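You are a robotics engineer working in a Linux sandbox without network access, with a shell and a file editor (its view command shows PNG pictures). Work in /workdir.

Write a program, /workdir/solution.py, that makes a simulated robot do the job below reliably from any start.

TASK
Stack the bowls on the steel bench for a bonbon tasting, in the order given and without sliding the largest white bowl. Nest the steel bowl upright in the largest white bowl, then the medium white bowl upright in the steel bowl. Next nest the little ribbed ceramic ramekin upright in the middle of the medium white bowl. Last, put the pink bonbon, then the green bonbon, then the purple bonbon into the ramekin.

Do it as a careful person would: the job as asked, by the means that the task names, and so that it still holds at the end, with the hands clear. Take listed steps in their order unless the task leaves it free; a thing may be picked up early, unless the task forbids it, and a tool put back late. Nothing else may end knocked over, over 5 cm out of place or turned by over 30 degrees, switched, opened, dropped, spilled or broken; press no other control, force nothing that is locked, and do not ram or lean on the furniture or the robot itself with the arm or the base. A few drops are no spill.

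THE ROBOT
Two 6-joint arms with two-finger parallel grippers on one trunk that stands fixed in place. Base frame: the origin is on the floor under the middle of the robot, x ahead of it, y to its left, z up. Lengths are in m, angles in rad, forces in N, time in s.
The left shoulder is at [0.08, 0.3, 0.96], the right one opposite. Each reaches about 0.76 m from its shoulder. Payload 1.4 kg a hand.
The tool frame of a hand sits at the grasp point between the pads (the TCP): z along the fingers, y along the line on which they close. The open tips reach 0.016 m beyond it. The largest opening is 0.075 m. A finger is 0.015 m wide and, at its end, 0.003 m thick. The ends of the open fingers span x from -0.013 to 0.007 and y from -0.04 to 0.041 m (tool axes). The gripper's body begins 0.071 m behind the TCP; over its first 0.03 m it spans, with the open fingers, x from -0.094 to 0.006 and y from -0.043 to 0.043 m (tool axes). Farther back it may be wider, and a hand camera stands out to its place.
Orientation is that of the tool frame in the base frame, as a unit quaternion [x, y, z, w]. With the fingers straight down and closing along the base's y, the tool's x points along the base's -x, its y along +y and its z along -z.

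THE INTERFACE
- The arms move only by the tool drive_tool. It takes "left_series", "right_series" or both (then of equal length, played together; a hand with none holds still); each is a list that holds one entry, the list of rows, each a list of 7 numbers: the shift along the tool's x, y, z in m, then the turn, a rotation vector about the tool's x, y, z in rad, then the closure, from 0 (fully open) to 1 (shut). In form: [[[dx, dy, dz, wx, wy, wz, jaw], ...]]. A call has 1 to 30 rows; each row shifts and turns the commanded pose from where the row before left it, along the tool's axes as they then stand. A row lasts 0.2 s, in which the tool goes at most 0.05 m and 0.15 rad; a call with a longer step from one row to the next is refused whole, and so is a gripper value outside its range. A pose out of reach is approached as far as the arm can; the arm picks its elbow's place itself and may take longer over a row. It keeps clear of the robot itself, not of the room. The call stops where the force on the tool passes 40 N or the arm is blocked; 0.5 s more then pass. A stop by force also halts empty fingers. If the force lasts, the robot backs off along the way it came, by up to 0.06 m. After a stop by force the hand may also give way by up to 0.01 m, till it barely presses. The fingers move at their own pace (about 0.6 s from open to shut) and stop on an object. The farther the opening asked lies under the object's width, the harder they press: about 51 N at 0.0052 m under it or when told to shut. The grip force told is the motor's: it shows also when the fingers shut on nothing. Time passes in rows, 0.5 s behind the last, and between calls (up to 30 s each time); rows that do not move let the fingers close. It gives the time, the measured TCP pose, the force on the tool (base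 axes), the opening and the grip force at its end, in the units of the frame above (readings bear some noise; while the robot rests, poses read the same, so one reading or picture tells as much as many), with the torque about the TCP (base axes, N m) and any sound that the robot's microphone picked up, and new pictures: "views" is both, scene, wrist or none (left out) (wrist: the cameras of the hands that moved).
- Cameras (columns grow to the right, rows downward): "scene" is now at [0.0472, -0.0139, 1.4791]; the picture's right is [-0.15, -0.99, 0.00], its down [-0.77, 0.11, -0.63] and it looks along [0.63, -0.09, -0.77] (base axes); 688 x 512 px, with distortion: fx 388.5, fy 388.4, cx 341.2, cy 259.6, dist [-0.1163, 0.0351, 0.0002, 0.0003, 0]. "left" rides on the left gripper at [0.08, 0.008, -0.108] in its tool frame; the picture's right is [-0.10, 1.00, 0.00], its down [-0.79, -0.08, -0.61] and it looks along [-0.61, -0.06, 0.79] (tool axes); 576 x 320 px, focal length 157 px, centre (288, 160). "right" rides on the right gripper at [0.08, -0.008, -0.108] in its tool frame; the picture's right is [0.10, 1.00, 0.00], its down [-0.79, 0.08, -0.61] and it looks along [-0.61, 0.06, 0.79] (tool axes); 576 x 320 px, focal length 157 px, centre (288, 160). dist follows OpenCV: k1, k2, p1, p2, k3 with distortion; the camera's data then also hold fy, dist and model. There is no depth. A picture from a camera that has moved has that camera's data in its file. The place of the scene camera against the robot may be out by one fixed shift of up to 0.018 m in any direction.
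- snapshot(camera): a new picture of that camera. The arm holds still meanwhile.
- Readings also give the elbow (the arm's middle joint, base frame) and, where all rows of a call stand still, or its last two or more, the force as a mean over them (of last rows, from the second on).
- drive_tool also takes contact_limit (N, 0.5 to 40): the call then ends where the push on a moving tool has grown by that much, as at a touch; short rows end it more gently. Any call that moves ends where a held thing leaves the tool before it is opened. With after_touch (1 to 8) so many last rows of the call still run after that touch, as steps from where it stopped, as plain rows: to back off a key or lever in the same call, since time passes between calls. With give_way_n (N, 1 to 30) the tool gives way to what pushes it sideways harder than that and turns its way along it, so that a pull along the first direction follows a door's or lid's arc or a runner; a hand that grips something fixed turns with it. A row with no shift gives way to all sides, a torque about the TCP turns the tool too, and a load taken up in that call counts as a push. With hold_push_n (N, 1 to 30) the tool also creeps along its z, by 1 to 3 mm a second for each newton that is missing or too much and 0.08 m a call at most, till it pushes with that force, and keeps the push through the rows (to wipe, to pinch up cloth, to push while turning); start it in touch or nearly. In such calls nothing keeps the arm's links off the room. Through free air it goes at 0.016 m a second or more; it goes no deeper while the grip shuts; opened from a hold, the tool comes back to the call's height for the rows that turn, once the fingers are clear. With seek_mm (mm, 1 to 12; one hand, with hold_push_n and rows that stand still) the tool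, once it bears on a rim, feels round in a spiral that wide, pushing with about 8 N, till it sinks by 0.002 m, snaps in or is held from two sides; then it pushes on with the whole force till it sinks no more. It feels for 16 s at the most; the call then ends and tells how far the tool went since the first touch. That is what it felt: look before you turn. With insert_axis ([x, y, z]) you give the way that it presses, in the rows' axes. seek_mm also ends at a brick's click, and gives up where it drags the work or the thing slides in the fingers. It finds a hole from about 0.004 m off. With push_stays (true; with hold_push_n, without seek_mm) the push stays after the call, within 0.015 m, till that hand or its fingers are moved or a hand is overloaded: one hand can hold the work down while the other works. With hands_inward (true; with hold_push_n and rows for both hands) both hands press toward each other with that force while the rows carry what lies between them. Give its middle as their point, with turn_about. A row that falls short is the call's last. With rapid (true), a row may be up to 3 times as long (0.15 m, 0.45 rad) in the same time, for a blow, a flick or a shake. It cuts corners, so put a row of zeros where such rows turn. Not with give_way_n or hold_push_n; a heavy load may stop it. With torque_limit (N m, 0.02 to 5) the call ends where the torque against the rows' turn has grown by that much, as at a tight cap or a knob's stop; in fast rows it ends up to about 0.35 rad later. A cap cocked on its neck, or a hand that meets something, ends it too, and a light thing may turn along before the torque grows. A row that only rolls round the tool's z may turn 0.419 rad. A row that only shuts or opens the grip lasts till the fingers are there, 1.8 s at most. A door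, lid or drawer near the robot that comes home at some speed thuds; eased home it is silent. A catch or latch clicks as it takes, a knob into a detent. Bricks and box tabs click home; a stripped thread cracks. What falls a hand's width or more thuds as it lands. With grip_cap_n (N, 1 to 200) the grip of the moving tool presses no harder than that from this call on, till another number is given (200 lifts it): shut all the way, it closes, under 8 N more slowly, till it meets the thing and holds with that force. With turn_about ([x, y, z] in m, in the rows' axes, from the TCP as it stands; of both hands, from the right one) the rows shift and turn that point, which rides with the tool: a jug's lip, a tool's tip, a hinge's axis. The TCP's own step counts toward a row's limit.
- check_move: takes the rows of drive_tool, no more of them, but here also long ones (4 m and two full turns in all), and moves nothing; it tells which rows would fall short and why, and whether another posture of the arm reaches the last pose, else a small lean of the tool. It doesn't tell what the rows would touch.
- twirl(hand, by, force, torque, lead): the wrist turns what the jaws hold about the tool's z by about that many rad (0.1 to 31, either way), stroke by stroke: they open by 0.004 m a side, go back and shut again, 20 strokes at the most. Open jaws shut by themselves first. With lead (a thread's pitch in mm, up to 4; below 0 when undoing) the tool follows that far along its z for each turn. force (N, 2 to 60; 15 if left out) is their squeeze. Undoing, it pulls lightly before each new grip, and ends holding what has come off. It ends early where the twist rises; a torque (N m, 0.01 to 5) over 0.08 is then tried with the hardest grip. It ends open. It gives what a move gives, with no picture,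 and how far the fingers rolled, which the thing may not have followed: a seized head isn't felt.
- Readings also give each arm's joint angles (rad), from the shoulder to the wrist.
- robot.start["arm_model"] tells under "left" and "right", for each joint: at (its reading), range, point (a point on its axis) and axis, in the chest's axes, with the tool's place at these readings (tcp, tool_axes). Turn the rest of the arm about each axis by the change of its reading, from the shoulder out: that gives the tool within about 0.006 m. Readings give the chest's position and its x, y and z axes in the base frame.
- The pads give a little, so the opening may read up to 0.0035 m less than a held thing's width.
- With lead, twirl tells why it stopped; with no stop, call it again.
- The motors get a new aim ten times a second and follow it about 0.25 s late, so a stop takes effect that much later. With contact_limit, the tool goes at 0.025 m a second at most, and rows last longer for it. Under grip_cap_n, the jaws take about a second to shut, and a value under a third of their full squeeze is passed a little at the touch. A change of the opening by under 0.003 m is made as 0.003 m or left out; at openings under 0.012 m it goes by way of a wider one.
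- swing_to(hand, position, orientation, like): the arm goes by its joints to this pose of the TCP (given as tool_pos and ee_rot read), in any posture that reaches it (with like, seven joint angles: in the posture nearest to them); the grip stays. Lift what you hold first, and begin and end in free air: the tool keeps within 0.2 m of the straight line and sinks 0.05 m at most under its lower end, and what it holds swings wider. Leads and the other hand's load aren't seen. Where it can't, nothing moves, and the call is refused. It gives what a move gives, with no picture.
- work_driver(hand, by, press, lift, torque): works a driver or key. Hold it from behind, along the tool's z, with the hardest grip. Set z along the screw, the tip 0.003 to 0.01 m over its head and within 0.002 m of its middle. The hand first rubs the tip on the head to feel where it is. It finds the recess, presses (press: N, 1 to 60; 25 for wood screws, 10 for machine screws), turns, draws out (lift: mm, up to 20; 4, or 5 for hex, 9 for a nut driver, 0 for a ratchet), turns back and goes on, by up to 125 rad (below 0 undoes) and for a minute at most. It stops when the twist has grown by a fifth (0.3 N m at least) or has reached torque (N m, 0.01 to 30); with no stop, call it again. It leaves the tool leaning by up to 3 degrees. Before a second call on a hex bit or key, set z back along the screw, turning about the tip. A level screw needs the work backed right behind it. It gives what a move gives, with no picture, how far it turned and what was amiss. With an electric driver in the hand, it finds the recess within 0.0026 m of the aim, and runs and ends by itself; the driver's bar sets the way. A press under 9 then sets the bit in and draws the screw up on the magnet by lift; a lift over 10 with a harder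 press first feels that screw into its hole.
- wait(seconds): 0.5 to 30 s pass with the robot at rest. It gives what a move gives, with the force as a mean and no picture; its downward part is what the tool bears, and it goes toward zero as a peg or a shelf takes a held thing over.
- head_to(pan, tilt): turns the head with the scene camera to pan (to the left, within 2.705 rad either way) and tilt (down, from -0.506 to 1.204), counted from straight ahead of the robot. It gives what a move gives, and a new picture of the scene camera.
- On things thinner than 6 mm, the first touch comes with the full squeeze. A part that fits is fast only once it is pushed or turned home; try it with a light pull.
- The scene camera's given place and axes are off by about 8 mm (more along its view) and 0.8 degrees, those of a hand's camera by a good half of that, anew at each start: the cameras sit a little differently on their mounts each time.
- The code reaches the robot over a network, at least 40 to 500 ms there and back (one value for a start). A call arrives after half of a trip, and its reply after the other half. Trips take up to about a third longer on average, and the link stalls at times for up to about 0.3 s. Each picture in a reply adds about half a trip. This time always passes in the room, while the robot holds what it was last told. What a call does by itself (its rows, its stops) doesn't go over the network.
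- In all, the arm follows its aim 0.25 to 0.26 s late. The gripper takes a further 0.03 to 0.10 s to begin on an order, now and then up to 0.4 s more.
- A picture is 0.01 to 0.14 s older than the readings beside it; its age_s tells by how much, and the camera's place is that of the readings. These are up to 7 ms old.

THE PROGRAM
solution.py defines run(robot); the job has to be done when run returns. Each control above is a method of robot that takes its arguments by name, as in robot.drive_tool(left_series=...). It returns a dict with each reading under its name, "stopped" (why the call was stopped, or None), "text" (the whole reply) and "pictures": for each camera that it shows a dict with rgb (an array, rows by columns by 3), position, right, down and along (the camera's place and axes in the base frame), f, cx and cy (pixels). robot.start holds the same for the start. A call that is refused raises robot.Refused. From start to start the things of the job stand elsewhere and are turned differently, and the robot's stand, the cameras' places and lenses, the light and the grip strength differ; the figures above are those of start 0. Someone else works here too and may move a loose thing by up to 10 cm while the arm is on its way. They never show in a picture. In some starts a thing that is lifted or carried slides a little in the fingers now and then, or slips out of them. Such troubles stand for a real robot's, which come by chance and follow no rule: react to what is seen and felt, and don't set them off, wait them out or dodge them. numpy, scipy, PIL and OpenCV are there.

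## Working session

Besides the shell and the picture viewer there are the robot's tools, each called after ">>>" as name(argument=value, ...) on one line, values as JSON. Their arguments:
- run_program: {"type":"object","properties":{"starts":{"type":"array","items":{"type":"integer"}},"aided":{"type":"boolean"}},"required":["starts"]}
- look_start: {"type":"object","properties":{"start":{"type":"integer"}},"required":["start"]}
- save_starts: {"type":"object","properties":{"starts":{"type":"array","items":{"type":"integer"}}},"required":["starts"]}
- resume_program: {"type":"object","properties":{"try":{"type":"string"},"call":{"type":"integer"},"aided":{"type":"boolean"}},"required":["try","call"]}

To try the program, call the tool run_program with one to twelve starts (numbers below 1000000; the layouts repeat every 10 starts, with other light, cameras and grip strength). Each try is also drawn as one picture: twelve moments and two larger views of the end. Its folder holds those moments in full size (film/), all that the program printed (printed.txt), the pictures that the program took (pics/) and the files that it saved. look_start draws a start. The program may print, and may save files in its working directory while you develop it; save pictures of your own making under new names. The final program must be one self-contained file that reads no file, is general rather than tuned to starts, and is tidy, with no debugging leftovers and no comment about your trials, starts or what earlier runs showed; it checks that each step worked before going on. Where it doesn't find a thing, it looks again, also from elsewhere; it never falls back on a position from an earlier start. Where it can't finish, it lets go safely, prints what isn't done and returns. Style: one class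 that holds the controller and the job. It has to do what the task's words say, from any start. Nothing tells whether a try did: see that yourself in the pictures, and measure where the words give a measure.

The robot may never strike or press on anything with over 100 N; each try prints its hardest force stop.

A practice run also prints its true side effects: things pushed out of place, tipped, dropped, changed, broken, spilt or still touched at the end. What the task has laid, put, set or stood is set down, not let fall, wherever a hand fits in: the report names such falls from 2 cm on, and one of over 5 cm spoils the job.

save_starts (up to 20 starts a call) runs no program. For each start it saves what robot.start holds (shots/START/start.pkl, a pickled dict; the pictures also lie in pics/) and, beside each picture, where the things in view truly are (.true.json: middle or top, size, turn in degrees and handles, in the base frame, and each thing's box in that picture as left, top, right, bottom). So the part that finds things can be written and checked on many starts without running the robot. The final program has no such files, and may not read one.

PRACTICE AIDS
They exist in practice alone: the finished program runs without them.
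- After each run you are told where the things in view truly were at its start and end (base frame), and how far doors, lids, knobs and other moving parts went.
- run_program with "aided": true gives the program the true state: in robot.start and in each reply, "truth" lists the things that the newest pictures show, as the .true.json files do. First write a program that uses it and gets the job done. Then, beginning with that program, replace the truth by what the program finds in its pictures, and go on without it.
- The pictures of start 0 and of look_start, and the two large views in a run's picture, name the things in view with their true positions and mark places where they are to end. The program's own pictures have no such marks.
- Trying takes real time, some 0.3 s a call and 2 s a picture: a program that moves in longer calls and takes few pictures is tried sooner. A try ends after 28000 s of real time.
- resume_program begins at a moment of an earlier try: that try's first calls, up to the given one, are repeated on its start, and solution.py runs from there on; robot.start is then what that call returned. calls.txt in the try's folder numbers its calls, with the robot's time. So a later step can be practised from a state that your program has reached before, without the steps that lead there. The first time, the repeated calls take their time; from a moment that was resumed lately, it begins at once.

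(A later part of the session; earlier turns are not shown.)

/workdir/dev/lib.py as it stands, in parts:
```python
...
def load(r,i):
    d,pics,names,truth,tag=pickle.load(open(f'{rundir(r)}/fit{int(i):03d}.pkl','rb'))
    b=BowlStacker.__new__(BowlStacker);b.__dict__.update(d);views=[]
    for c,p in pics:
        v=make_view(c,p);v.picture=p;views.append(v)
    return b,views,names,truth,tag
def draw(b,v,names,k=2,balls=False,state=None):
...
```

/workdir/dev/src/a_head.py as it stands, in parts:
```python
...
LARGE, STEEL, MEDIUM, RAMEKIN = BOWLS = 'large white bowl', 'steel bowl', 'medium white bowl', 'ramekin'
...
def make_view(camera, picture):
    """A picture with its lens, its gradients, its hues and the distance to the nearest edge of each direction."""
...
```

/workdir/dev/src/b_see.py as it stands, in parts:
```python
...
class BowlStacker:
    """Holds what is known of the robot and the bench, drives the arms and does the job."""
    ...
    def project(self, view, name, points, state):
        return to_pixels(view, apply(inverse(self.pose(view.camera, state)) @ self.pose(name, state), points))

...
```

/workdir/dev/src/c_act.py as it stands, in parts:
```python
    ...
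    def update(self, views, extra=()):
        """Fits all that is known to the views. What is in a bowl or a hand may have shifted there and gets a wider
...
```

```bash
cd /workdir; ls runs/007_start3 | grep -v fit | head; grep -v "move " runs/007_start3/printed.txt | cut -c1-210 | head -130
```

```text
calls.txt
film
film.png
log.pkl
pics
printed.txt
solution.py
[  6     6s]   fit0
[  6     6s]   fit1 lar 96 ste 89 med 96 ram 56 pin 100 gre 100 pur 100
[  7     9s]     jaws r 75.0 -> 75.0 F 0.1
[ 11    15s]   fit2 lar 92/97 ste -/81 med 96/69 ram 56/21x pin -/100 gre 100/0x pur 100/100 rig -/95
[ 11    15s] TAKE right steel bowl pitch 50
[ 12    18s]     jaws r 32.0 -> 31.8 F 0.0
[ 17    24s]   fit3 lar 99/76 ste 80/92 med 96/72 ram 53/- pin 100/100 gre 100/- pur 100/- | ste err [ 0.7  0.1 -0.6] tilt 0/0 rel [  91.0 -330.0   -5.0] lar [584.0 -62.0]
[ 22    28s]   fit4 lar 98/91 ste 79/80 med 96/- ram 59/- pin 100/100 gre 100/- pur 100/- | ste err [ 0.2 -0.0 -0.5] tilt 0/0 rel [  91.0 -330.0   -5.0] lar [584.0 -62.0]
[ 29    35s]   fit5 lar 98/97 ste 80/82 med 97/- ram 47/- pin 100/100 gre 100/- pur 100/- | ste err [ 0.2 -0.0 -0.5] tilt 0/0 rel [  91.0 -330.0   -5.0] lar [584.0 -62.0]
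[ 36    41s]   fit6 lar 98/97 ste 72/85 med 97/- ram 56/- pin 100/100 gre 100/- pur 100/- | ste err [ 0.4 -0.0 -0.6] tilt 0/0 rel [  91.0 -330.0   -5.0] lar [584.0 -62.0]
[ 43    47s]   fit7 lar 99/90 ste 79/88 med 97/- ram 50/- pin 100/100 gre 100/- pur 100/- | ste err [ 0.6 -0.0 -0.6] tilt 0/0 rel [  91.0 -330.0   -5.0] lar [584.0 -62.0]
[ 44    49s]     jaws r 0.0 -> 4.2 F 53.2
[ 49    52s]   fit8 lar 99/88 ste 83/91 med 95/- ram 50/- pin 100/100 gre 100/- pur 100/- | ste err [1.0 0.6 0.6] tilt 1/1 rel [  90.0 -327.0   28.0] lar [584.0 -62.0]
[ 49    52s] LAY right steel bowl large white bowl
[ 49    52s]   release cost 0.9 at [2.5 0.0 0.0] tilt 0
[ 54    60s]   fit9 lar 97/77 ste 93/89 med 96/- ram 53/- pin 100/- gre 100/- pur 100/- | ste err [ 2.0 -0.4 -1.1] tilt 1/1 rel [  9.0 -11.0  97.0] lar [584.0 -62.0]
[ 54    60s]   release cost 0.7 at [0.0 0.0 2.7] tilt 0
[ 62    68s]   fit10 lar 92/91 ste 94/86 med 96/- ram 59/- pin 100/- gre 100/- pur 100/- | ste err [ 0.5 -1.0 -0.5] tilt 0/1 rel [ 0.0  3.0 46.0] lar [584.0 -62.0]
[ 68    74s]   fit11 lar 92/87 ste 94/89 med 96/- ram 50/- gre 100/- pur 100/- | ste err [ 0.8 -0.6 -0.5] tilt 0/1 rel [ 0.0  1.0 19.0] lar [584.0 -62.0]
[ 74    81s]     jaws r 10.2 -> 10.2 F 0.8
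[ 78    84s]   fit12 lar 93/93 ste 71/89 med 99/64 ram 53/22x GONE pin 100/- gre 100/- pur 100/- | ste err [0.0 2.2 0.1] tilt 0/0 rel [ 1.0 -1.0  2.0] lar [580.0 -62.0]
Not seen where expected: ramekin.
[ 78    84s] RECOVER
[ 84    99s]   fit13 lar 93 ste 81 med 97 pin 100 gre 100 pur 100 | ste err [-1.1  1.4  0.2] tilt 1/0 rel [ 1.0 -1.0  2.0] lar [580.0 -62.0]
[ 84    99s]   fit14 lar 94 ste 79 med 97 ram 85 pin 100 gre 100 pur 100 | ste err [-1.9  0.8  0.2] tilt 1/0 rel [ 1.0 -1.0  2.0] lar [580.0 -62.0]
[ 85   102s]     jaws l 75.0 -> 75.0 F 0.1
[ 90   109s]   fit15 lar 93/83 ste 74/63 med 100/87 pin 100/100 gre 100/- pur 100/100 lef -/88 | ste err [-2.5  0.4  0.1] tilt 1/0 rel [ 1.0 -1.0  2.0] lar [580.0 -62.0]
[ 90   109s] TAKE left medium white bowl pitch 53
[ 91   111s]     jaws l 32.0 -> 32.4 F 0.1
[ 96   117s]   fit16 lar 94/66 ste 85/32x med 98/84 ram 100/- pin 100/- gre 100/- pur 100/100 | med err [-1.6  1.8  0.3] tilt 0/0 rel [ 60.0 222.0  -8.0] lar [580.0 -62.0]
[101   122s]   fit17 lar 94/72 ste 82/42x med 97/85 pin 100/- gre 100/- pur 100/100 | med err [-1.5  2.1  0.4] tilt 0/0 rel [ 60.0 222.0  -8.0] lar [580.0 -62.0]
[108   128s]   fit18 lar 94/87 ste 84/- med 91/68 pin 100/- gre 100/- pur 100/100 | med err [-1.6  1.9  0.4] tilt 0/0 rel [ 60.0 222.0  -8.0] lar [580.0 -62.0]
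[113   132s]   fit19 lar 94/84 ste 84/- med 97/69 pin 100/- gre 100/- pur 100/100 | med err [-1.8  1.9  0.4] tilt 0/0 rel [ 60.0 222.0  -8.0] lar [580.0 -62.0]
[114   134s]     jaws l 0.0 -> 5.1 F 54.0
[119   138s]   fit20 lar 94/64 ste 84/58 med 97/73 pin 100/- gre 100/- pur 100/100 | med err [-2.0  1.8 -0.6] tilt 5/5 rel [ 57.0 217.0  24.0] lar [580.0 -62.0]
[119   138s] LAY left medium white bowl steel bowl
[119   138s]   release cost 1.7 at [2.5 0.0 0.7] tilt 0
[124   144s]   fit21 lar 90/83 ste 82/83 med 96/72 pin 100/- pur 100/- | med err [ 1.5 -0.8  0.5] tilt 8/8 rel [ -1.0  -9.0 106.0] lar [580.0 -62.0]
[124   144s]   release cost 1.6 at [0.0 0.0 5.2] tilt 0
[132   153s]   fit22 lar 97/82 ste 76/67 med 98/63 pin 100/- pur 100/- | med err [ 1.2 -1.0 -0.9] tilt 0/0 rel [ 0.0  0.0 48.0] lar [580.0 -62.0]
[138   158s]   fit23 lar 95/78 ste 75/58 med 97/78 pin 100/- pur 100/- | med err [ 0.0 -1.7 -0.3] tilt 1/1 rel [ 0.0 -4.0 26.0] lar [580.0 -62.0]
[143   165s]     jaws l 10.8 -> 10.8 F 0.1
[147   168s]   fit24 lar 94/79 ste 79/86 med 94/90 pin 100/- pur 100/- | med err [ 0.0 -3.0 -0.6] tilt 1/0 rel [2.0 0.0 6.0] lar [580.0 -62.0]
[147   168s] TAKE left ramekin pitch 52
[148   170s]     jaws l 32.0 -> 31.8 F 0.0
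[152   176s]   fit25 lar 95/82 ste 79/- med 82/71 ram 86/85 pin 100/- gre 100/100 pur 100/100 | ram err [ 0.6  2.2 -0.3] tilt 0/0 rel [  7.0 459.0 -20.0] lar [580.0 -62.0]
[156   180s]   fit26 lar 92/62 ste 78/- med 79/- ram 64/79 pin 100/- gre 100/100 pur 100/100 | ram err [ 0.1  2.3 -0.2] tilt 0/0 rel [  7.0 459.0 -20.0] lar [580.0 -62.0]
[163   186s]   fit27 lar 93/71 ste 81/- med 84/- ram -/72 pin 100/- gre 100/100 pur 100/100 | ram err [-0.1  2.3 -0.1] tilt 0/0 rel [  7.0 459.0 -20.0] lar [580.0 -62.0]
[164   188s]     jaws l 0.0 -> 5.7 F 54.4
[169   192s]   fit28 lar 93/71 ste 82/- med 84/- ram 67/78 pin 100/- gre 100/100 pur 100/100 | ram err [-0.5  3.0 -0.2] tilt 1/2 rel [ 13.0 457.0  19.0] lar [580.0 -62.0]
[169   192s] LAY left ramekin medium white bowl
[169   192s]   release cost 0.5 at [0.0 0.0 0.0] tilt 0
[174   200s]   fit29 lar 93/80 ste 78/76 med 78/64 ram -/82 pin 100/- pur 100/- | ram err [ 1.1 -2.9 -0.4] tilt 5/5 rel [-2.0 -5.0 71.0] lar [580.0 -62.0]
[174   200s]   release cost 0.6 at [0.0 0.0 0.0] tilt 0
[182   208s]   fit30 lar 93/71 ste 77/71 med 84/59 ram -/67 pin 100/- pur 100/- | ram err [ 1.0 -2.8  0.4] tilt 1/1 rel [-1.0  2.0 44.0] lar [580.0 -62.0]
[188   213s]   fit31 lar 89/76 ste 75/- med 84/30x ram -/74 pin 100/- pur 100/- | ram err [ 0.1 -2.1  0.8] tilt 1/1 rel [ 1.0  4.0 19.0] lar [580.0 -62.0]
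[194   222s]     jaws l 11.7 -> 11.7 F 0.1
[198   225s]   fit32 lar 88/78 ste 79/81 med 78/75 ram 67/79 pin 100/- pur 100/- | ram err [-2.6 -0.4  0.8] tilt 2/0 rel [0.0 1.0 1.0] lar [580.0 -62.0]
[201   240s] TAKE right pink bonbon pitch 44
[202   241s]     jaws r 55.0 -> 54.9 F 0.0
[207   250s]   fit33 lar 93/85 ste 85/- med 84/76 ram 84/- pin 100/100 gre 100/- pur 100/- | pin err [-1.2 -3.6 -0.6] tilt 0/0 rel [  21.0 -200.0  -36.0] lar [580.0 -62.0]
[212   254s]   fit34 lar 94/96 ste 87/- med 86/- ram 84/- pin 100/100 gre 100/- pur 100/- | pin err [-1.4 -4.0 -0.7] tilt 0/0 rel [  21.0 -200.0  -36.0] lar [580.0 -62.0]
[217   258s]   fit35 lar 93/96 ste 85/- med 87/- ram 84/- pin 0x/100 gre 100/- pur 100/- | pin err [-1.6 -4.0 -0.7] tilt 0/0 rel [  21.0 -200.0  -36.0] lar [580.0 -62.0]
[218   262s]     jaws r 0.0 -> 27.9 F 4.7
[223   266s]   fit36 lar 93/94 ste 81/- med 88/- ram 84/- pin 0x/100 gre 100/- pur 100/- | pin err [-1.9 -5.2 -0.9] tilt 0/1 rel [  22.0 -199.0   -1.0] lar [580.0 -62.0]
[223   266s] LAY right pink bonbon ramekin
[223   266s]   release cost 3.0 at [ 8.0 16.0  1.9] tilt 0
[228   272s]   fit37 lar 92/86 ste 75/45 med 80/72 ram 81/71 pin -/100 gre 100/- pur 100/- | pin err [ 1.0 -2.3 -0.8] tilt 1/1 rel [ 9.0 13.0 67.0] lar [580.0 -62.0]
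[228   272s]   release cost 3.1 at [ 8.0 16.0  2.5] tilt 0
[236   280s]   fit38 lar 92/71 ste 85/75 med 82/62 ram 64/44x pin -/100 gre 100/- pur 100/- | pin err [-0.4 -4.4 -0.9] tilt 0/1 rel [10.0 22.0 35.0] lar [580.0 -62.0]
[242   286s]   fit39 lar 90/76 ste 84/- med 84/- ram 70/- gre 100/- pur 100/- | pin err [-1.2 -6.8  0.3] tilt 0/1 rel [ 9.0 22.0  7.0] lar [580.0 -62.0]
[242   286s]   fit40 lar 90/77 ste 84/- med 84/- ram 70/- gre 100/- pur 100/- | pin err [-1.2 -6.9  0.4] tilt 0/1 rel [ 9.0 22.0  7.0] lar [580.0 -62.0]
[247   293s]     jaws r 33.9 -> 33.9 F 0.2
[251   296s]   fit41 lar 95/74 ste 75/76 med 79/71 ram 80/67 pin 100/100 gre 100/- pur 100/- | pin err [ 4.8 -2.1  2.2] tilt 3/0 rel [ 9.0 23.0 -7.0] lar [580.0 -62.0]
[254   310s] TAKE left green bonbon pitch 48
[255   311s]     jaws l 55.0 -> 54.9 F 0.1
[259   318s]   fit42 lar 92/79 ste 82/- med 81/100 ram 86/- pin 100/- gre 100/100 pur 100/100 | gre err [ 0.0  0.1 -0.8] tilt 0/0 rel [ 19.0 348.0 -31.0] lar [580.0 -62.0]
[264   323s]   fit43 lar 92/80 ste 82/- med 86/- ram 81/- pin 100/- gre 100/100 pur 100/100 | gre err [-0.5 -0.1 -0.8] tilt 0/0 rel [ 19.0 348.0 -31.0] lar [580.0 -62.0]
[271   329s]   fit44 lar 93/85 ste 82/- med 84/- ram 86/- pin 100/- gre 0x/100 pur 100/100 | gre err [-0.5 -0.2 -0.9] tilt 0/0 rel [ 19.0 348.0 -31.0] lar [580.0 -62.0]
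[278   335s]   fit45 lar 93/85 ste 82/- med 84/- ram 86/- pin 100/- gre 0x/100 pur 100/100 | gre err [-0.6 -0.4 -0.9] tilt 0/0 rel [ 19.0 348.0 -31.0] lar [580.0 -62.0]
[279   339s]     jaws l 0.0 -> 22.2 F 5.4
[283   342s]   fit46 lar 94/79 ste 81/- med 89/- ram 84/- pin 100/- gre 0x/100 pur 100/100 | gre err [-0.6 -0.1  0.5] tilt 1/1 rel [ 18.0 348.0   4.0] lar [580.0 -62.0]
[283   342s] LAY left green bonbon ramekin
[283   342s]   release cost 2.9 at [  8.0 -16.0   4.3] tilt 7
[288   349s]   fit47 lar 95/75 ste 80/62 med 81/66 ram 79/72 pin 100/- gre -/100 pur 100/- | gre err [ 1.0 -2.4 -0.1] tilt 11/11 rel [  4.0 -17.0  63.0] lar [580.0 -62.0]
[288   349s]   release cost 2.8 at [  8.0 -16.0   4.2] tilt 7
[294   355s]   fit48 lar 95/83 ste 83/- med 83/- ram 72/- | gre err [-0.3 -0.2  0.8] tilt 8/9 rel [  6.0 -11.0  41.0] lar [580.0 -62.0]
[294   355s]   fit49 lar 95/81 ste 83/- med 83/- ram 72/- | gre err [-0.3 -0.2  0.9] tilt 8/9 rel [  6.0 -11.0  41.0] lar [580.0 -62.0]
[299   359s]   fit50 lar 97/55 ste 82/- med 85/- ram 78/- | gre err [-0.4 -0.1 -0.4] tilt 7/7 rel [  7.0 -15.0  13.0] lar [580.0 -62.0]
[299   359s]   fit51 lar 97/60 ste 84/- med 85/- ram 76/- | gre err [-0.3 -0.1 -0.6] tilt 6/7 rel [  7.0 -15.0  13.0] lar [580.0 -62.0]
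[304   366s]     jaws l 28.2 -> 28.2 F 0.2
[308   370s]   fit52 lar 93/56 ste 82/64 med 85/74 ram 72/71 pin 100/- gre 0x/- GONE pur 100/- | gre err [-2.6 -1.3 -1.2] tilt 3/0 rel [  8.0 -13.0  -2.0] lar [580.0 -62.0]
[308   370s]   fit53 lar 93/55 ste 82/62 med 83/76 ram 72/70 pin 100/- gre 0x/- GONE pur 100/- | gre err [-2.7 -1.3 -1.2] tilt 3/0 rel [  8.0 -13.0  -2.0] lar [580.0 -62.0]
Not seen where expected: green bonbon.
[308   370s] RECOVER
[314   384s]   fit54 lar 93 ste 86 med 86 ram 89 pin 100 pur 100
[314   384s]   fit55 lar 93 ste 86 med 86 ram 89 pin 100 gre 0x GONE pur 100 | gre err [-1.9  0.1 -1.1] tilt 3/0 rel [  8.0 -13.0  -2.0] lar [580.0 -62.0]
[314   384s]   fit56 lar 93 ste 84 med 86 ram 89 pin 100 gre 0x GONE pur 100 | gre err [-1.9  0.1 -1.1] tilt 3/0 rel [  8.0 -13.0  -2.0] lar [580.0 -62.0]
[317   388s]   fit57 lar 92 ste 81 med 87 ram 84 pin 100 pur 100
[317   388s]   fit58 lar 93 ste 83 med 87 ram 81 pin 100 gre 0x GONE pur 100 | gre err [-0.9 -1.6 -1.1] tilt 3/0 rel [  8.0 -13.0  -2.0] lar [580.0 -62.0]
[317   388s]   fit59 lar 93 ste 85 med 85 ram 81 pin 100 gre 0x GONE pur 100 | gre err [-0.9 -1.6 -1.1] tilt 3/0 rel [  8.0 -13.0  -2.0] lar [580.0 -62.0]
[320   391s]   fit60 lar 93 ste 77 med 87 ram 78 pin 100 pur 100
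[320   391s]   fit61 lar 93 ste 82 med 87 ram 78 pin 100 gre 0x GONE pur 100 | gre err [-2.2  1.8 -1.1] tilt 3/0 rel [  8.0 -13.0  -2.0] lar [580.0 -62.0]
[320   391s]   fit62 lar 93 ste 82 med 87 ram 78 pin 100 gre 0x GONE pur 100 | gre err [-2.2  1.8 -1.1] tilt 3/0 rel [  8.0 -13.0  -2.0] lar [580.0 -62.0]
[323   394s]   fit63 lar 94 ste 85 med 84 ram 84 pin 100 pur 100
[323   394s]   fit64 lar 94 ste 85 med 84 ram 84 pin 100 gre 0x GONE pur 100 | gre err [-3.6  0.5 -1.2] tilt 3/0 rel [  8.0 -13.0  -2.0] lar [580.0 -62.0]
[323   394s]   fit65 lar 95 ste 83 med 84 ram 84 pin 100 gre 0x GONE pur 100 | gre err [-3.6  0.5 -1.2] tilt 3/0 rel [  8.0 -13.0  -2.0] lar [580.0 -62.0]
Not found: green bonbon.
[323   394s] RECOVER
[325   396s]   fit66 lar 94 ste 82 med 86 ram 81 pin 100 pur 100
[325   396s]   fit67 lar 94 ste 82 med 86 ram 81 pin 100 gre 0x GONE pur 100 | gre err [-0.1  1.0 -1.0] tilt 3/0 rel [  8.0 -13.0  -2.0] lar [580.0 -62.0]
[325   396s]   fit68 lar 94 ste 82 med 86 ram 84 pin 100 gre 0x GONE pur 100 | gre err [-0.1  1.0 -1.0] tilt 3/0 rel [  8.0 -13.0  -2.0] lar [580.0 -62.0]
[328   400s]   fit69 lar 88 ste 79 med 92 ram 73 pin 100 pur 100
[328   400s]   fit70 lar 87 ste 79 med 92 ram 73 pin 100 gre 100 pur 100 | gre err [ 4.2 -1.5  0.2] tilt 3/0 rel [  8.0 -13.0  -2.0] lar [580.0 -62.0]
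[331   403s]   fit71 lar 94 ste 79 med 89 ram 76 pin 100 gre 0x GONE pur 100 | gre err [ 3.9 -1.4  0.3] tilt 3/0 rel [  8.0 -13.0  -2.0] lar [580.0 -62.0]
[331   403s]   fit72 lar 94 ste 79 med 89 ram 76 pin 100 gre 0x GONE pur 100 | gre err [ 3.8 -1.4  0.3] tilt 3/0 rel [  8.0 -13.0  -2.0] lar [580.0 -62.0]
[331   403s]   fit73 lar 95 ste 79 med 89 ram 76 pin 100 gre 0x GONE pur 100 | gre err [-3.7 -1.9 -1.2] tilt 3/0 rel [  8.0 -13.0  -2.0] lar [580.0 -62.0]
[331   403s]   fit74 lar 95 ste 79 med 89 ram 76 pin 100 gre 0x GONE pur 100 | gre err [-3.7 -1.9 -1.2] tilt 3/0 rel [  8.0 -13.0  -2.0] lar [580.0 -62.0]
[334   407s]   fit75 lar 93 ste 77 med 89 ram 86 pin 100 pur 100
[334   407s]   fit76 lar 93 ste 77 med 89 ram 89 pin 100 gre 0x GONE pur 100 | gre err [-2.3  0.1 -1.1] tilt 3/0 rel [  8.0 -13.0  -2.0] lar [580.0 -62.0]
[334   407s]   fit77 lar 93 ste 73 med 89 ram 86 pin 100 gre 0x GONE pur 100 | gre err [-2.2 -0.0 -1.1] tilt 3/0 rel [  8.0 -13.0  -2.0] lar [580.0 -62.0]
Not found: green bonbon.
[334   407s] RECOVER
[336   409s]   fit78 lar 94 ste 73 med 87 ram 81 pin 100 pur 100
[336   409s]   fit79 lar 94 ste 72 med 87 ram 81 pin 100 gre 0x GONE pur 100 | gre err [-0.7  0.4 -1.1] tilt 3/0 rel [  8.0 -13.0  -2.0] lar [580.0 -62.0]
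[336   409s]   fit80 lar 94 ste 72 med 87 ram 81 pin 100 gre 0x GONE pur 100 | gre err [-0.6  0.3 -1.1] tilt 3/0 rel [  8.0 -13.0  -2.0] lar [580.0 -62.0]
[339   412s]   fit81 lar 97 ste 72 med 84 ram 86 pin 100 pur 100
[339   412s]   fit82 lar 97 ste 75 med 84 ram 86 pin 100 gre 0x GONE pur 100 | gre err [-2.5 -1.0 -1.2] tilt 3/0 rel [  8.0 -13.0  -2.0] lar [580.0 -62.0]
[339   412s]   fit83 lar 97 ste 75 med 84 ram 86 pin 100 gre 0x GONE pur 100 | gre err [-2.5 -1.0 -1.2] tilt 3/0 rel [  8.0 -13.0  -2.0] lar [580.0 -62.0]
[342   416s]   fit84 lar 95 ste 87 med 89 ram 78 pin 100 pur 100
```

View /workdir/runs/007_start3/film.png

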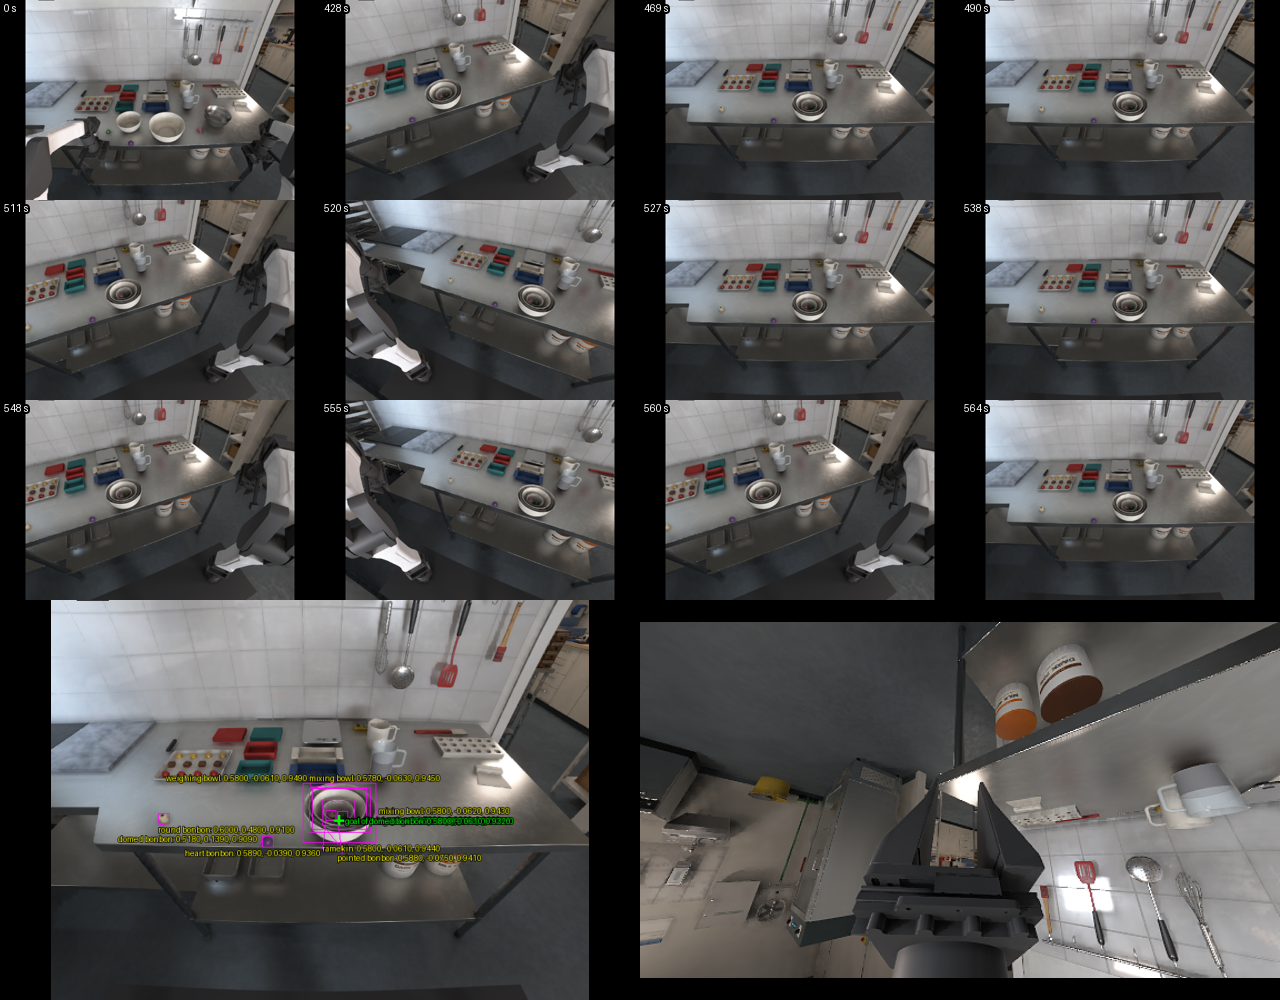

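```bash
cd /workdir; sed -n '/fit9 /,/fit13 /p' runs/007_start3/printed.txt | cut -c1-200; sed -n '66,80p' runs/007_start3/calls.txt | cut -c1-200; cd dev; cat slog.py; python slog.py 7 68 76 2>&1 | head -40
```

```text
[ 54    60s]   fit9 lar 97/77 ste 93/89 med 96/- ram 53/- pin 100/- gre 100/- pur 100/- | ste err [ 2.0 -0.4 -1.1] tilt 1/1 rel [  9.0 -11.0  97.0] lar [584.0 -62.0]
[ 54    60s]   release cost 0.7 at [0.0 0.0 2.7] tilt 0
[ 56    63s]     move r to [ 500.2  -61.1 1079.1] miss [-0.5 -0.5 -0.3] 0.3deg lean 0 calls 2 bias [ -3 -13 -10 -34  -8 -12]
[ 59    67s]     move r to [ 500.2  -61.1 1026.2] miss [1.2 1.1 2.8] 0.5deg lean 0 calls 3 bias [ -3 -14   2 -40  -7 -13]
[ 62    68s]   fit10 lar 92/91 ste 94/86 med 96/- ram 59/- pin 100/- gre 100/- pur 100/- | ste err [ 0.5 -1.0 -0.5] tilt 0/1 rel [ 0.0  3.0 46.0] lar [584.0 -62.0]
[ 65    73s]     move r to [ 501.4  -62.0 1000.1] miss [0.4 1.2 0.7] 0.2deg lean 0 calls 3 bias [ -4 -15  -1 -31  -5 -14]
[ 68    74s]   fit11 lar 92/87 ste 94/89 med 96/- ram 50/- gre 100/- pur 100/- | ste err [ 0.8 -0.6 -0.5] tilt 0/1 rel [ 0.0  1.0 19.0] lar [584.0 -62.0]
[ 71    78s]     move r to [501.1 -62.3 991.2] miss [-0.4 -1.4  0.9] 0.4deg lean 0 calls 3 bias [ -2 -20   3 -49  -3 -11]
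[ 72    79s]     move r to [501.1 -62.3 985.2] miss [0.3 0.8 2.2] 0.6deg lean 0 calls 1 bias [ -2 -20   3 -49  -3 -11]
[ 73    80s]     move r to [501.1 -62.3 985.2] miss [-2.9 -1.0 -1.7] 1.2deg lean 0 calls 1 bias [-5  1 -6  5 -1 -3]
[ 74    81s]     jaws r 10.2 -> 10.2 F 0.8
[ 75    83s]     move r to [ 484.9  -75.2 1042.1] miss [ 0.9 -2.9  1.0] 0.4deg lean 0 calls 1 bias [ 1 -1  1 -5 -1 -3]
[ 78    84s]   fit12 lar 93/93 ste 71/89 med 99/64 ram 53/22x GONE pin 100/- gre 100/- pur 100/- | ste err [0.0 2.2 0.1] tilt 0/0 rel [ 1.0 -1.0  2.0] lar [580.0 -62.0]
Not seen where expected: ramekin.
[ 78    84s] RECOVER
[ 79    87s]     move r to [ 475.0  -84.7 1082.5] miss [ 0.4 -0.6 -0.3] 0.1deg lean 0 calls 1 bias [ 4  0 -2 -1  2 -3]
[ 82    98s]     move r to [ 250.0 -550.0 1100.0] miss [-1.3  0.5  2.5] 0.6deg lean 0 calls 3 bias [-1 -4  5 -4 -4  0]
[ 84    99s]   fit13 lar 93 ste 81 med 97 pin 100 gre 100 pur 100 | ste err [-1.1  1.4  0.2] tilt 1/0 rel [ 1.0 -1.0  2.0] lar [580.0 -62.0]
66 73.8 s wait
67 73.9 s snapshot
68 74.2 s snapshot
69 75.8 s drive_tool
70 76.8 s drive_tool
71 77.8 s drive_tool
72 79.0 s drive_tool
73 80.0 s drive_tool
74 81.0 s drive_tool
75 83.0 s drive_tool
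76 84.1 s wait
77 84.2 s snapshot
78 84.5 s snapshot
79 86.8 s drive_tool
80 93.4 s drive_tool
from lib import *
log=pickle.load(open(rundir(sys.argv[1])+'/log.pkl','rb'));a,b=int(sys.argv[2]),int(sys.argv[3])
cmd={};np.set_printoptions(precision=1,floatmode='fixed');last={}
for i,(name,kw,r) in enumerate(log,1):
    hs=[]
    if name=='swing_to': cmd[kw['hand']]=rigid(Rotation.from_quat(kw['orientation']).as_rotvec(),kw['position']);hs=[kw['hand']]
    if name=='drive_tool':
        for h in SIDE:
            if h+'_series' in kw and h in cmd:
                hs.append(h)
                for row in kw[h+'_series'][0]: cmd[h]=cmd[h]@rigid(row[3:6],row[:3])
    if name=='wait': hs=[lh]
    for h in hs:
        lh=h;T=rigid(Rotation.from_quat(r[h+'_ee_rot']).as_rotvec(),r[h+'_tool_pos']);q=arm_joints(h,T);qc=arm_joints(h,cmd[h])
        if a<=i<=b and h in last: print(f'{i:3d} {name[:5]:5} {len(kw.get(h+"_series",[[]])[0]):2d} {h[0]} p{T[:3,3]*1e3} lead',((qc-q)*1e3).round().astype(int),'dcmd',((qc-last[h][1])*1e3).round().astype(int),'dq',((q-last[h][0])*1e3).round().astype(int),'F',np.array(r[h+'_ft_force']),r[h+'_opening'])
        last[h]=q,qc
 69 drive  3 r p[ 494.0  -57.1 1010.2] lead [ -5  -1   7 -42 -12 -19] dcmd [-13  29  42 -35 -21 -17] dq [ -7   3  27 -17  -9  -8] F [-0.2  1.6  0.0] 0.0042
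 70 drive  2 r p[ 492.7  -54.1 1005.6] lead [ -1  -6  -1 -38 -11 -17] dcmd [10  2  0 -4 -2 -2] dq [ 6  6  8 -9 -3 -3] F [-0.8 -1.7 -1.9] 0.0042
 71 drive  2 r p[ 493.9  -56.9 1010.9] lead [ -6 -32  -5 -42  -8 -14] dcmd [-12 -28 -24  18   1   1] dq [ -7  -2 -19  22  -1  -2] F [ 2.1  1.2 -2.0] 0.0042
 72 drive  3 r p[ 494.5  -54.8 1006.3] lead [  1 -27   7 -49   3  -8] dcmd [ 11  -1  48 -55  13   9] dq [  4  -6  35 -49   2   3] F [ 3.9  1.0 -1.1] 0.0042
 73 drive  2 r p[ 491.6  -56.4 1002.3] lead [ -3  13 -12  -5  -1  -7] dcmd [ -3  45 -25  69   2   8] dq [ 0  5 -5 25  6  8] F [-3.0 -0.5 -0.4] 0.0042
 74 drive  1 r p[ 493.4  -55.6 1004.4] lead [-3 13 -9  3 -2 -8] dcmd [0 0 0 0 0 0] dq [ 0  0 -3 -7  1  1] F [-4.1 -0.3 -0.3] 0.0102
 75 drive  7 r p[ 478.1  -71.6 1060.9] lead [ -3 -13  -7   2  -6  -6] dcmd [ -23  -96 -133  221  -14  -15] dq [ -23  -71 -135  221  -10  -17] F [2.8 1.0 0.1] 0.0102
 76 wait   0 r p[ 478.2  -71.8 1061.0] lead [ -2 -13  -6   1  -5  -6] dcmd [0 0 0 0 0 0] dq [-1  0 -1  1  0 -1] F [ 1.1  1.5 -1.2] 0.0102
```

```bash
cd /workdir/dev; cat > crop.py <<'E'
from lib import *
# crop.py RUNDIR-substring FIT...  : magnified crops round the stack
def load2(d,i):
    dd,pics,names,truth,tag=pickle.load(open(f'{d}/fit{int(i):03d}.pkl','rb'))
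    b=BowlStacker.__new__(BowlStacker);b.__dict__.update(dd);views=[]
    for c,p in pics:
        v=make_view(c,p);v.picture=p;views.append(v)
    return b,views,names,truth,tag
if __name__=='__main__':
  rows=[]
  for a in sys.argv[1:]:
    d,i=a.split(':');d=glob.glob(f'/workdir/runs/*{d}')[0]
    b,views,names,truth,tag=load2(d,i)
    row=[]
    for v in views:
        k=6 if v.camera=='scene' else 3
        im=draw(b,v,[n for n in names if n in b.frames and n in BONBONS],k)
        c=b.project(v,LARGE,np.array([[0,0,.05]]),b.state)[0]*k
        im=cv2.copyMakeBorder(im,400,400,400,400,0);x,y=(np.clip(c,0,v.size*k)+400).astype(int)
        im=im[y-180:y+180,x-210:x+210]
        row.append(im if v.camera=='scene' else im[::-1,::-1])
    rows+=row
  rows+=[rows[0]*0]*(-len(rows)%4)
  cv2.imwrite('/tmp/a.png',np.vstack([np.hstack(rows[i:i+4]) for i in range(0,len(rows),4)]))
E
python crop.py 007_start3:41 007_start3:52 007_start3:55 007_start3:58 007_start3:61 007_start3:70; grep -v "move " ../runs/007_start0/printed.txt | grep -v "fit[0-9]* " | cut -c1-150 | head -90
```

```text
[  6     8s]   fit0
[  7    12s]     jaws r 75.0 -> 75.0 F 0.1
[ 11    19s] TAKE right steel bowl pitch 46
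[ 12    23s]     jaws r 32.0 -> 32.5 F 0.0
[ 30    51s]     jaws r 0.0 -> 2.5 F 51.1
[ 35    56s] LAY right steel bowl large white bowl
[ 35    56s]   release cost 1.0 at [2.5 0.0 0.0] tilt 0
[ 40    65s]   release cost 0.5 at [0.0 0.0 0.0] tilt 0
[ 55    90s]     jaws r 8.2 -> 8.4 F 0.0
[ 62   110s]     jaws l 75.0 -> 75.0 F 0.0
Not seen where expected: ramekin.
[ 67   119s] RECOVER
[ 74   141s]     jaws l 75.0 -> 75.0 F 0.0
[ 80   154s] TAKE left medium white bowl pitch 64
[ 81   158s]     jaws l 32.0 -> 32.2 F 0.0
[101   187s]     jaws l 0.0 -> 2.5 F 51.0
[106   192s] LAY left medium white bowl steel bowl
[106   192s]   release cost 1.2 at [0.0 0.0 4.3] tilt 0
[111   201s]   release cost 1.1 at [0.0 0.0 4.6] tilt 0
[128   231s]     jaws l 8.5 -> 9.3 F 0.2
[132   235s] TAKE left ramekin pitch 52
[133   239s]     jaws l 32.0 -> 32.2 F 0.0
[149   264s]     jaws l 0.0 -> 6.2 F 51.1
[154   268s] LAY left ramekin medium white bowl
[154   268s]   release cost 0.4 at [0.0 0.0 1.7] tilt 0
[159   278s]   release cost 0.6 at [0.0 0.0 3.5] tilt 0
[176   305s]     jaws l 12.2 -> 12.1 F 0.3
[183   330s] TAKE right pink bonbon pitch 44
[184   331s]     jaws r 55.0 -> 54.9 F 0.0
Not seen where expected: pink bonbon.
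[195   352s] RECOVER
[201   370s] TAKE right pink bonbon pitch 44
[202   376s]     jaws r 55.0 -> 54.9 F 0.1
[217   403s]     jaws r 0.0 -> 25.7 F 2.5
[222   408s] LAY right pink bonbon ramekin
[222   408s]   release cost 2.3 at [12.0 16.0  2.8] tilt 0
[227   417s]   release cost 2.5 at [12.0 16.0  0.0] tilt 0
[247   449s]     jaws r 31.7 -> 31.6 F 0.0
[254   469s] TAKE left green bonbon pitch 44
[255   470s]     jaws l 55.0 -> 54.6 F 0.0
[272   503s]     jaws l 0.0 -> 23.2 F 5.4
[277   508s] LAY left green bonbon ramekin
[277   508s]   release cost 3.9 at [ 12.0 -16.0   9.4] tilt 7
[282   518s]   release cost 3.4 at [ 12.0 -16.0   8.3] tilt 7
[299   547s]     jaws l 29.2 -> 29.1 F 0.1
Not seen where expected: green bonbon.
[303   551s] RECOVER
[318   585s] TAKE left purple bonbon pitch 48
[319   591s]     jaws l 55.0 -> 55.2 F 0.2
Not seen where expected: green bonbon.
[325   604s] RECOVER
[338   632s] TAKE left purple bonbon pitch 48
[339   638s]     jaws l 55.0 -> 55.2 F 0.0
[358   675s]     jaws l 0.0 -> 0.9 F 0.0
The left hand does not hold the purple bonbon.
[358   675s] RECOVER
[359   676s]     jaws l 5.9 -> 5.6 F 0.0
[364   688s] TAKE left purple bonbon pitch 48
[365   695s]     jaws l 55.0 -> 54.6 F 0.1
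[387   732s]     jaws l 0.0 -> 24.5 F 4.7
[392   737s] LAY left purple bonbon ramekin
[392   737s]   release cost 3.8 at [  4.0 -12.0  10.0] tilt 0
[397   746s]   release cost 4.4 at [  4.0 -12.0  11.4] tilt 0
[415   775s]     jaws l 30.5 -> 30.4 F 0.1
Not seen where expected: purple bonbon.
[419   780s] RECOVER
Not found: green bonbon.
[433   811s] RECOVER
Not found: green bonbon.
[444   829s] RECOVER
Not found: purple bonbon.
[455   848s] RECOVER
Not found: purple bonbon.
[466   865s] RECOVER
Not found: purple bonbon.
[477   883s] RECOVER
real 2455 cpu 96
```

View /tmp/a.png

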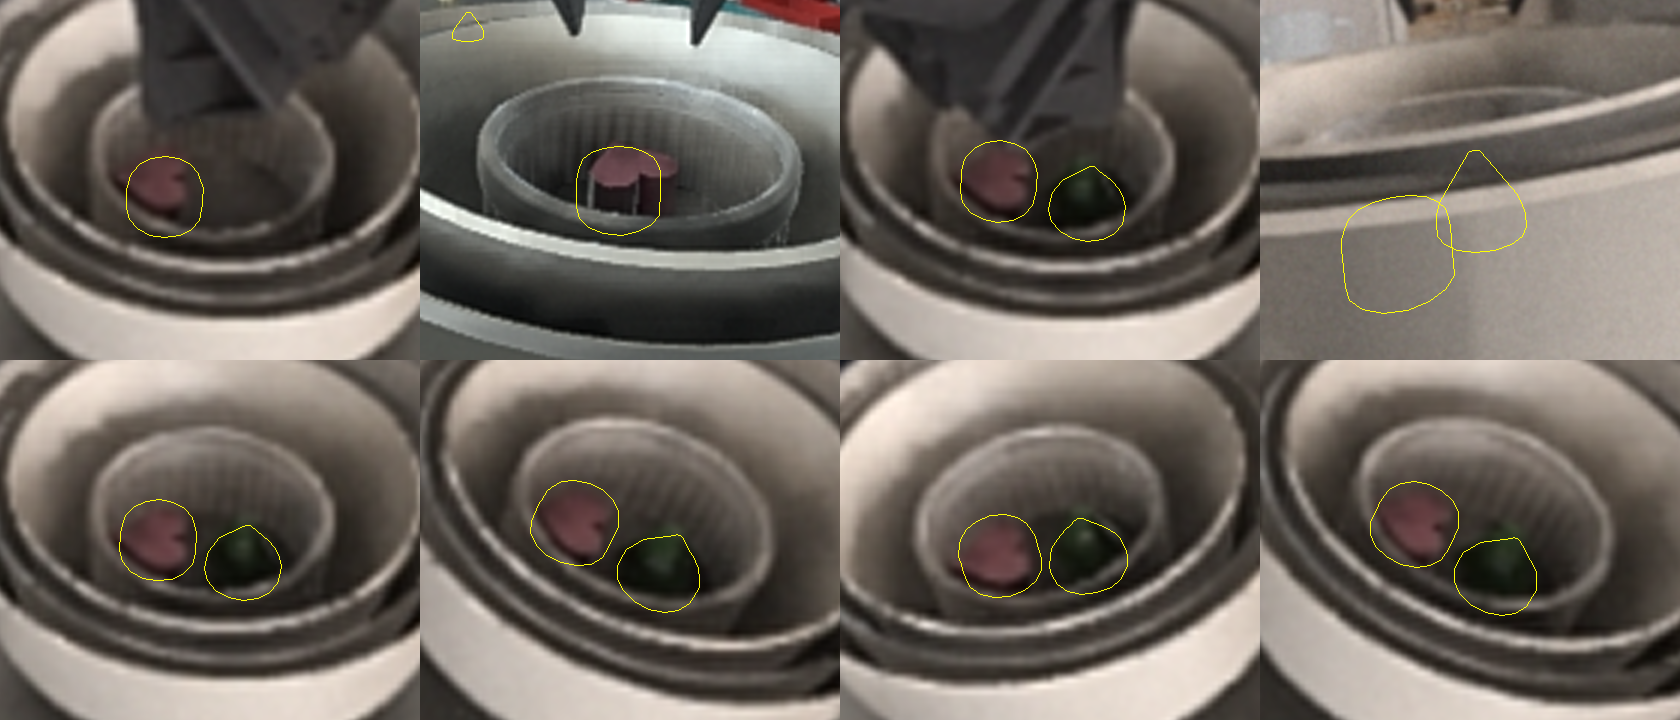

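```bash
cd /workdir; awk '/^\[ *(6[2-7]|18[3-9]|19[0-9]|20[01]|33[89]|3[4-9][0-9]|4[01][0-9]|42[0-9]) /' runs/007_start0/printed.txt | sed 's/ bias.*//; s/ lar \[.*//' | cut -c1-190
```

```text
[ 62   110s]     jaws l 75.0 -> 75.0 F 0.0
[ 64   117s]     move l to [ 399.5   76.8 1080.2] miss [-0.1  1.4 -1.7] 0.3deg lean 0 calls 2
[ 67   119s]   fit11 lar 97/89 ste 71/72 med -/81 ram -/33x GONE pin 100/100 gre -/100 pur -/100 lef -/92 | ste err [-1.6  1.1 -0.0] tilt 0/0 rel [1.0 1.0 2.0]
[ 67   119s] RECOVER
[183   330s]     move l to [ 250.0  550.0 1100.0] miss [ 0.2 -0.3  2.9] 0.7deg lean 0 calls 3
[183   330s] TAKE right pink bonbon pitch 44
[184   331s]     jaws r 55.0 -> 54.9 F 0.0
[187   344s]     move r to [ 526.7 -215.0  986.7] miss [-0.3 -0.1  2.0] 0.4deg lean 0 calls 3
[190   345s]   fit32 lar 99/75 ste 89/- med 86/84 ram 89/- pin 100/100 gre 100/- pur 100/- | pin err [-0.1 -3.8  0.0] tilt 0/0 rel [ -37.0 -159.0  -36.0]
[192   350s]     move r to [ 531.7 -208.6  947.5] miss [ 0.8  0.2 -2.6] 0.5deg lean 0 calls 2
[195   352s]   fit33 lar 97/96 ste 89/- med 88/- ram 91/- pin 0x/0x GONE gre 100/- pur 100/- | pin err [-34.9  61.2  -0.0] tilt 0/0 rel [  -2.0 -224.0  -36.0]
[195   352s] RECOVER
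[196   356s]     move r to [ 529.2 -218.4  983.2] miss [ 1.1 -2.4  3.5] 0.6deg lean 0 calls 1
[199   369s]     move r to [ 250.0 -550.0 1100.0] miss [-0.5 -1.1 -1.1] 0.3deg lean 0 calls 3
[201   370s]   fit34 lar 98 ste 90 med 80 ram 89 gre 100 pur 100
[201   370s]   fit35 lar 98 ste 90 med 82 ram 89 pin 100 gre 100 pur 100 | pin err [-1.3 -2.9  0.3] tilt 0/0 rel [  -2.0 -224.0  -36.0]
[201   370s] TAKE right pink bonbon pitch 44
[338   632s]   fit76 lar 100 ste 88 med 81 ram 86 pin 100 gre 0x GONE pur 100 | pur err [-0.1  0.6 -0.5] tilt 0/0 rel [-64.0 173.0 -34.0]
[338   632s]   fit77 lar 100 ste 88 med 82 ram 86 pin 100 gre 0x GONE pur 100 | pur err [-0.1  0.5 -0.5] tilt 0/0 rel [-64.0 173.0 -34.0]
[338   632s]   fit78 lar 100 ste 88 med 83 ram 86 pin 100 gre 100 pur 100 | pur err [-0.2  0.5 -0.5] tilt 0/0 rel [-64.0 173.0 -34.0]
[338   632s] TAKE left purple bonbon pitch 48
[339   638s]     jaws l 55.0 -> 55.2 F 0.0
[342   650s]     move l to [501.1 158.4 985.6] miss [2.7 1.6 1.3] 0.4deg lean 0 calls 3
[345   652s]   fit79 lar 98/62 ste 88/- med 80/73 ram 93/- pin 100/- gre 100/- pur 100/100 | pur err [-0.4  0.9 -0.5] tilt 0/0 rel [-64.0 173.0 -34.0]
[347   657s]     move l to [505.1 151.0 946.6] miss [-0.6  0.4  0.7] 0.3deg lean 0 calls 2
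[350   658s]   fit80 lar 98/44x ste 90/- med 81/- ram 86/- pin 100/- gre 0x/- pur 100/100 | pur err [-0.7  0.7 -0.6] tilt 0/0 rel [-64.0 173.0 -34.0]
[354   667s]     move l to [508.3 145.0 917.4] miss [-3.2 -0.9  0.6] 0.4deg lean 0 calls 4
[357   668s]   fit81 lar 98/- ste 89/- med 80/- ram 91/- pin 100/- gre 0x/- pur 0x/100 | pur err [-0.7  0.7 -0.6] tilt 0/0 rel [-64.0 173.0 -34.0]
[358   675s]     jaws l 0.0 -> 0.9 F 0.0
[358   675s] RECOVER
[359   676s]     jaws l 5.9 -> 5.6 F 0.0
[360   679s]     move l to [500.4 151.9 958.9] miss [ 3.3  2.3 -1.1] 0.4deg lean 0 calls 1
[362   687s]     move l to [ 250.0  550.0 1100.0] miss [ 0.2 -0.2 -0.0] 0.4deg lean 0 calls 2
[364   688s]   fit82 lar 99 ste 89 med 82 ram 89 pin 100 gre 0x
[364   688s]   fit83 lar 99 ste 89 med 82 ram 89 pin 100 gre 0x pur 100 | pur err [-1.0  0.7 -0.0] tilt 0/0 rel [-58.0 161.0 -34.0]
[364   688s] TAKE left purple bonbon pitch 48
[365   695s]     jaws l 55.0 -> 54.6 F 0.1
[367   703s]     move l to [507.7 147.8 986.1] miss [-2.0 -0.5 -1.4] 0.2deg lean 0 calls 2
[370   705s]   fit84 lar 98/61 ste 89/- med 81/75 ram 93/- pin 100/- gre 0x/- pur 100/100 | pur err [-1.6  1.2 -0.1] tilt 0/0 rel [-58.0 161.0 -34.0]
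[372   710s]     move l to [510.9 139.9 947.1] miss [-0.1  0.5 -1.3] 0.4deg lean 0 calls 2
[375   712s]   fit85 lar 99/- ste 89/- med 80/- ram 89/- pin 100/- gre 0x/- pur 100/100 | pur err [-1.8  1.0 -0.1] tilt 0/0 rel [-58.0 161.0 -34.0]
[379   720s]     move l to [513.6 133.6 917.8] miss [ 0.2 -1.2  1.6] 0.3deg lean 0 calls 4
[382   722s]   fit86 lar 99/- ste 86/- med 82/- ram 91/- pin 100/- gre 100/- pur 0x/100 | pur err [-1.7  1.1 -0.2] tilt 0/0 rel [-58.0 161.0 -34.0]
[383   725s]     move l to [513.7 133.6 917.8] miss [-0.2  0.1 -0.7] 0.3deg lean 0 calls 1
[386   727s]   fit87 lar 98/- ste 89/- med 82/- ram 91/- pin 100/- gre 100/- pur 0x/100 | pur err [-1.5  1.1 -0.2] tilt 0/0 rel [-58.0 161.0 -34.0]
[387   732s]     jaws l 0.0 -> 24.5 F 4.7
[389   736s]     move l to [512.9 133.1 952.1] miss [-1.2 -0.7 -2.0] 0.4deg lean 0 calls 2
[392   737s]   fit88 lar 99/71 ste 91/- med 80/- ram 89/- pin 100/- gre 0x/- pur 0x/100 | pur err [-3.8  6.9 -1.2] tilt 1/1 rel [-61.0 162.0   0.0]
[392   737s] LAY left purple bonbon ramekin
[392   737s]   release cost 3.8 at [  4.0 -12.0  10.0] tilt 0
[394   744s]     move l to [ 576.3  -41.7 1019.1] miss [ 0.0  0.8 -2.4] 0.3deg lean 0 calls 2
[397   746s]   fit89 lar 98/69 ste 91/93 med 80/72 ram 88/82 pin 100/- gre 0x/- pur -/100 | pur err [-2.7  4.5 -0.5] tilt 4/5 rel [  1.0 -20.0  61.0]
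[397   746s]   release cost 4.4 at [  4.0 -12.0  11.4] tilt 0
[399   752s]     move l to [ 575.9  -42.1 1011.1] miss [0.7 2.3 3.3] 0.4deg lean 4 calls 2
[402   756s]     move l to [576.1 -42.2 996.6] miss [-0.8 -1.2 -3.0] 0.2deg lean 3 calls 3
[405   758s]   fit90 lar 98/47 ste 85/83 med 80/69 ram 84/89 pin 100/- gre 0x/- pur -/100 | pur err [-2.9  5.5 -0.0] tilt 2/3 rel [  6.0 -18.0  42.0]
[407   763s]     move l to [577.1 -42.1 971.1] miss [-0.1 -1.1 -0.1] 0.4deg lean 0 calls 2
[410   765s]   fit91 lar 99/83 ste 87/- med 85/- ram 89/- | pur err [-4.7  6.7  0.0] tilt 0/0 rel [  7.0 -20.0  20.0]
[410   765s]   fit92 lar 99/82 ste 85/- med 85/- ram 89/- | pur err [-4.7  6.7 -0.0] tilt 0/0 rel [  7.0 -20.0  20.0]
[413   772s]     move l to [577.0 -42.1 962.1] miss [ 3.1 -0.7  6.8] 1.0deg lean 0 calls 3
[414   774s]     move l to [577.0 -42.1 956.1] miss [ 1.9 -0.1 11.5] 2.4deg lean 0 calls 1
[415   775s]     jaws l 30.5 -> 30.4 F 0.1
[416   778s]     move l to [ 565.4  -28.6 1018.2] miss [-1.9  2.7 -6.0] 1.2deg lean 2 calls 1
[419   780s]   fit93 lar 99/57 ste 85/91 med 85/74 ram 90/81 pin 100/- gre 0x/- pur 0x/- GONE | pur err [-2.3 17.7 -8.9] tilt 1/71 rel [  4.0 -28.0   3.0]
[419   780s]   fit94 lar 99/57 ste 85/88 med 85/74 ram 90/81 pin 100/- gre 0x/- pur 0x/- GONE | pur err [-2.3 17.6 -8.9] tilt 1/71 rel [  4.0 -28.0   3.0]
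[419   780s] RECOVER
[420   786s]     move l to [ 557.6  -22.6 1051.2] miss [ 1.7 -1.8  3.6] 0.9deg lean 3 calls 1
[422   794s]     move l to [ 250.0  550.0 1100.0] miss [-0.4 -0.2  0.8] 0.4deg lean 0 calls 2
[424   796s]   fit95 lar 100 ste 89 med 83 ram 93 pin 100 gre 100
[424   796s]   fit96 lar 100 ste 89 med 82 ram 95 pin 100 gre 100 pur 0x GONE | pur err [ 9.1  4.5 -9.0] tilt 1/71 rel [  4.0 -28.0   3.0]
[424   796s]   fit97 lar 100 ste 89 med 82 ram 95 pin 100 gre 100 pur 0x GONE | pur err [ 9.1  4.5 -9.0] tilt 1/71 rel [  4.0 -28.0   3.0]
[427   800s]   fit98 lar 97 ste 89 med 82 ram 86 pin 100 gre 100
[427   800s]   fit99 lar 97 ste 87 med 82 ram 86 pin 100 gre 100 pur 0x GONE | pur err [ 6.8  3.4 -9.0] tilt 1/71 rel [  4.0 -28.0   3.0]
[427   800s]   fit100 lar 97 ste 87 med 82 ram 86 pin 100 gre 100 pur 0x GONE | pur err [ 6.8  3.4 -9.0] tilt 1/71 rel [  4.0 -28.0   3.0]
```

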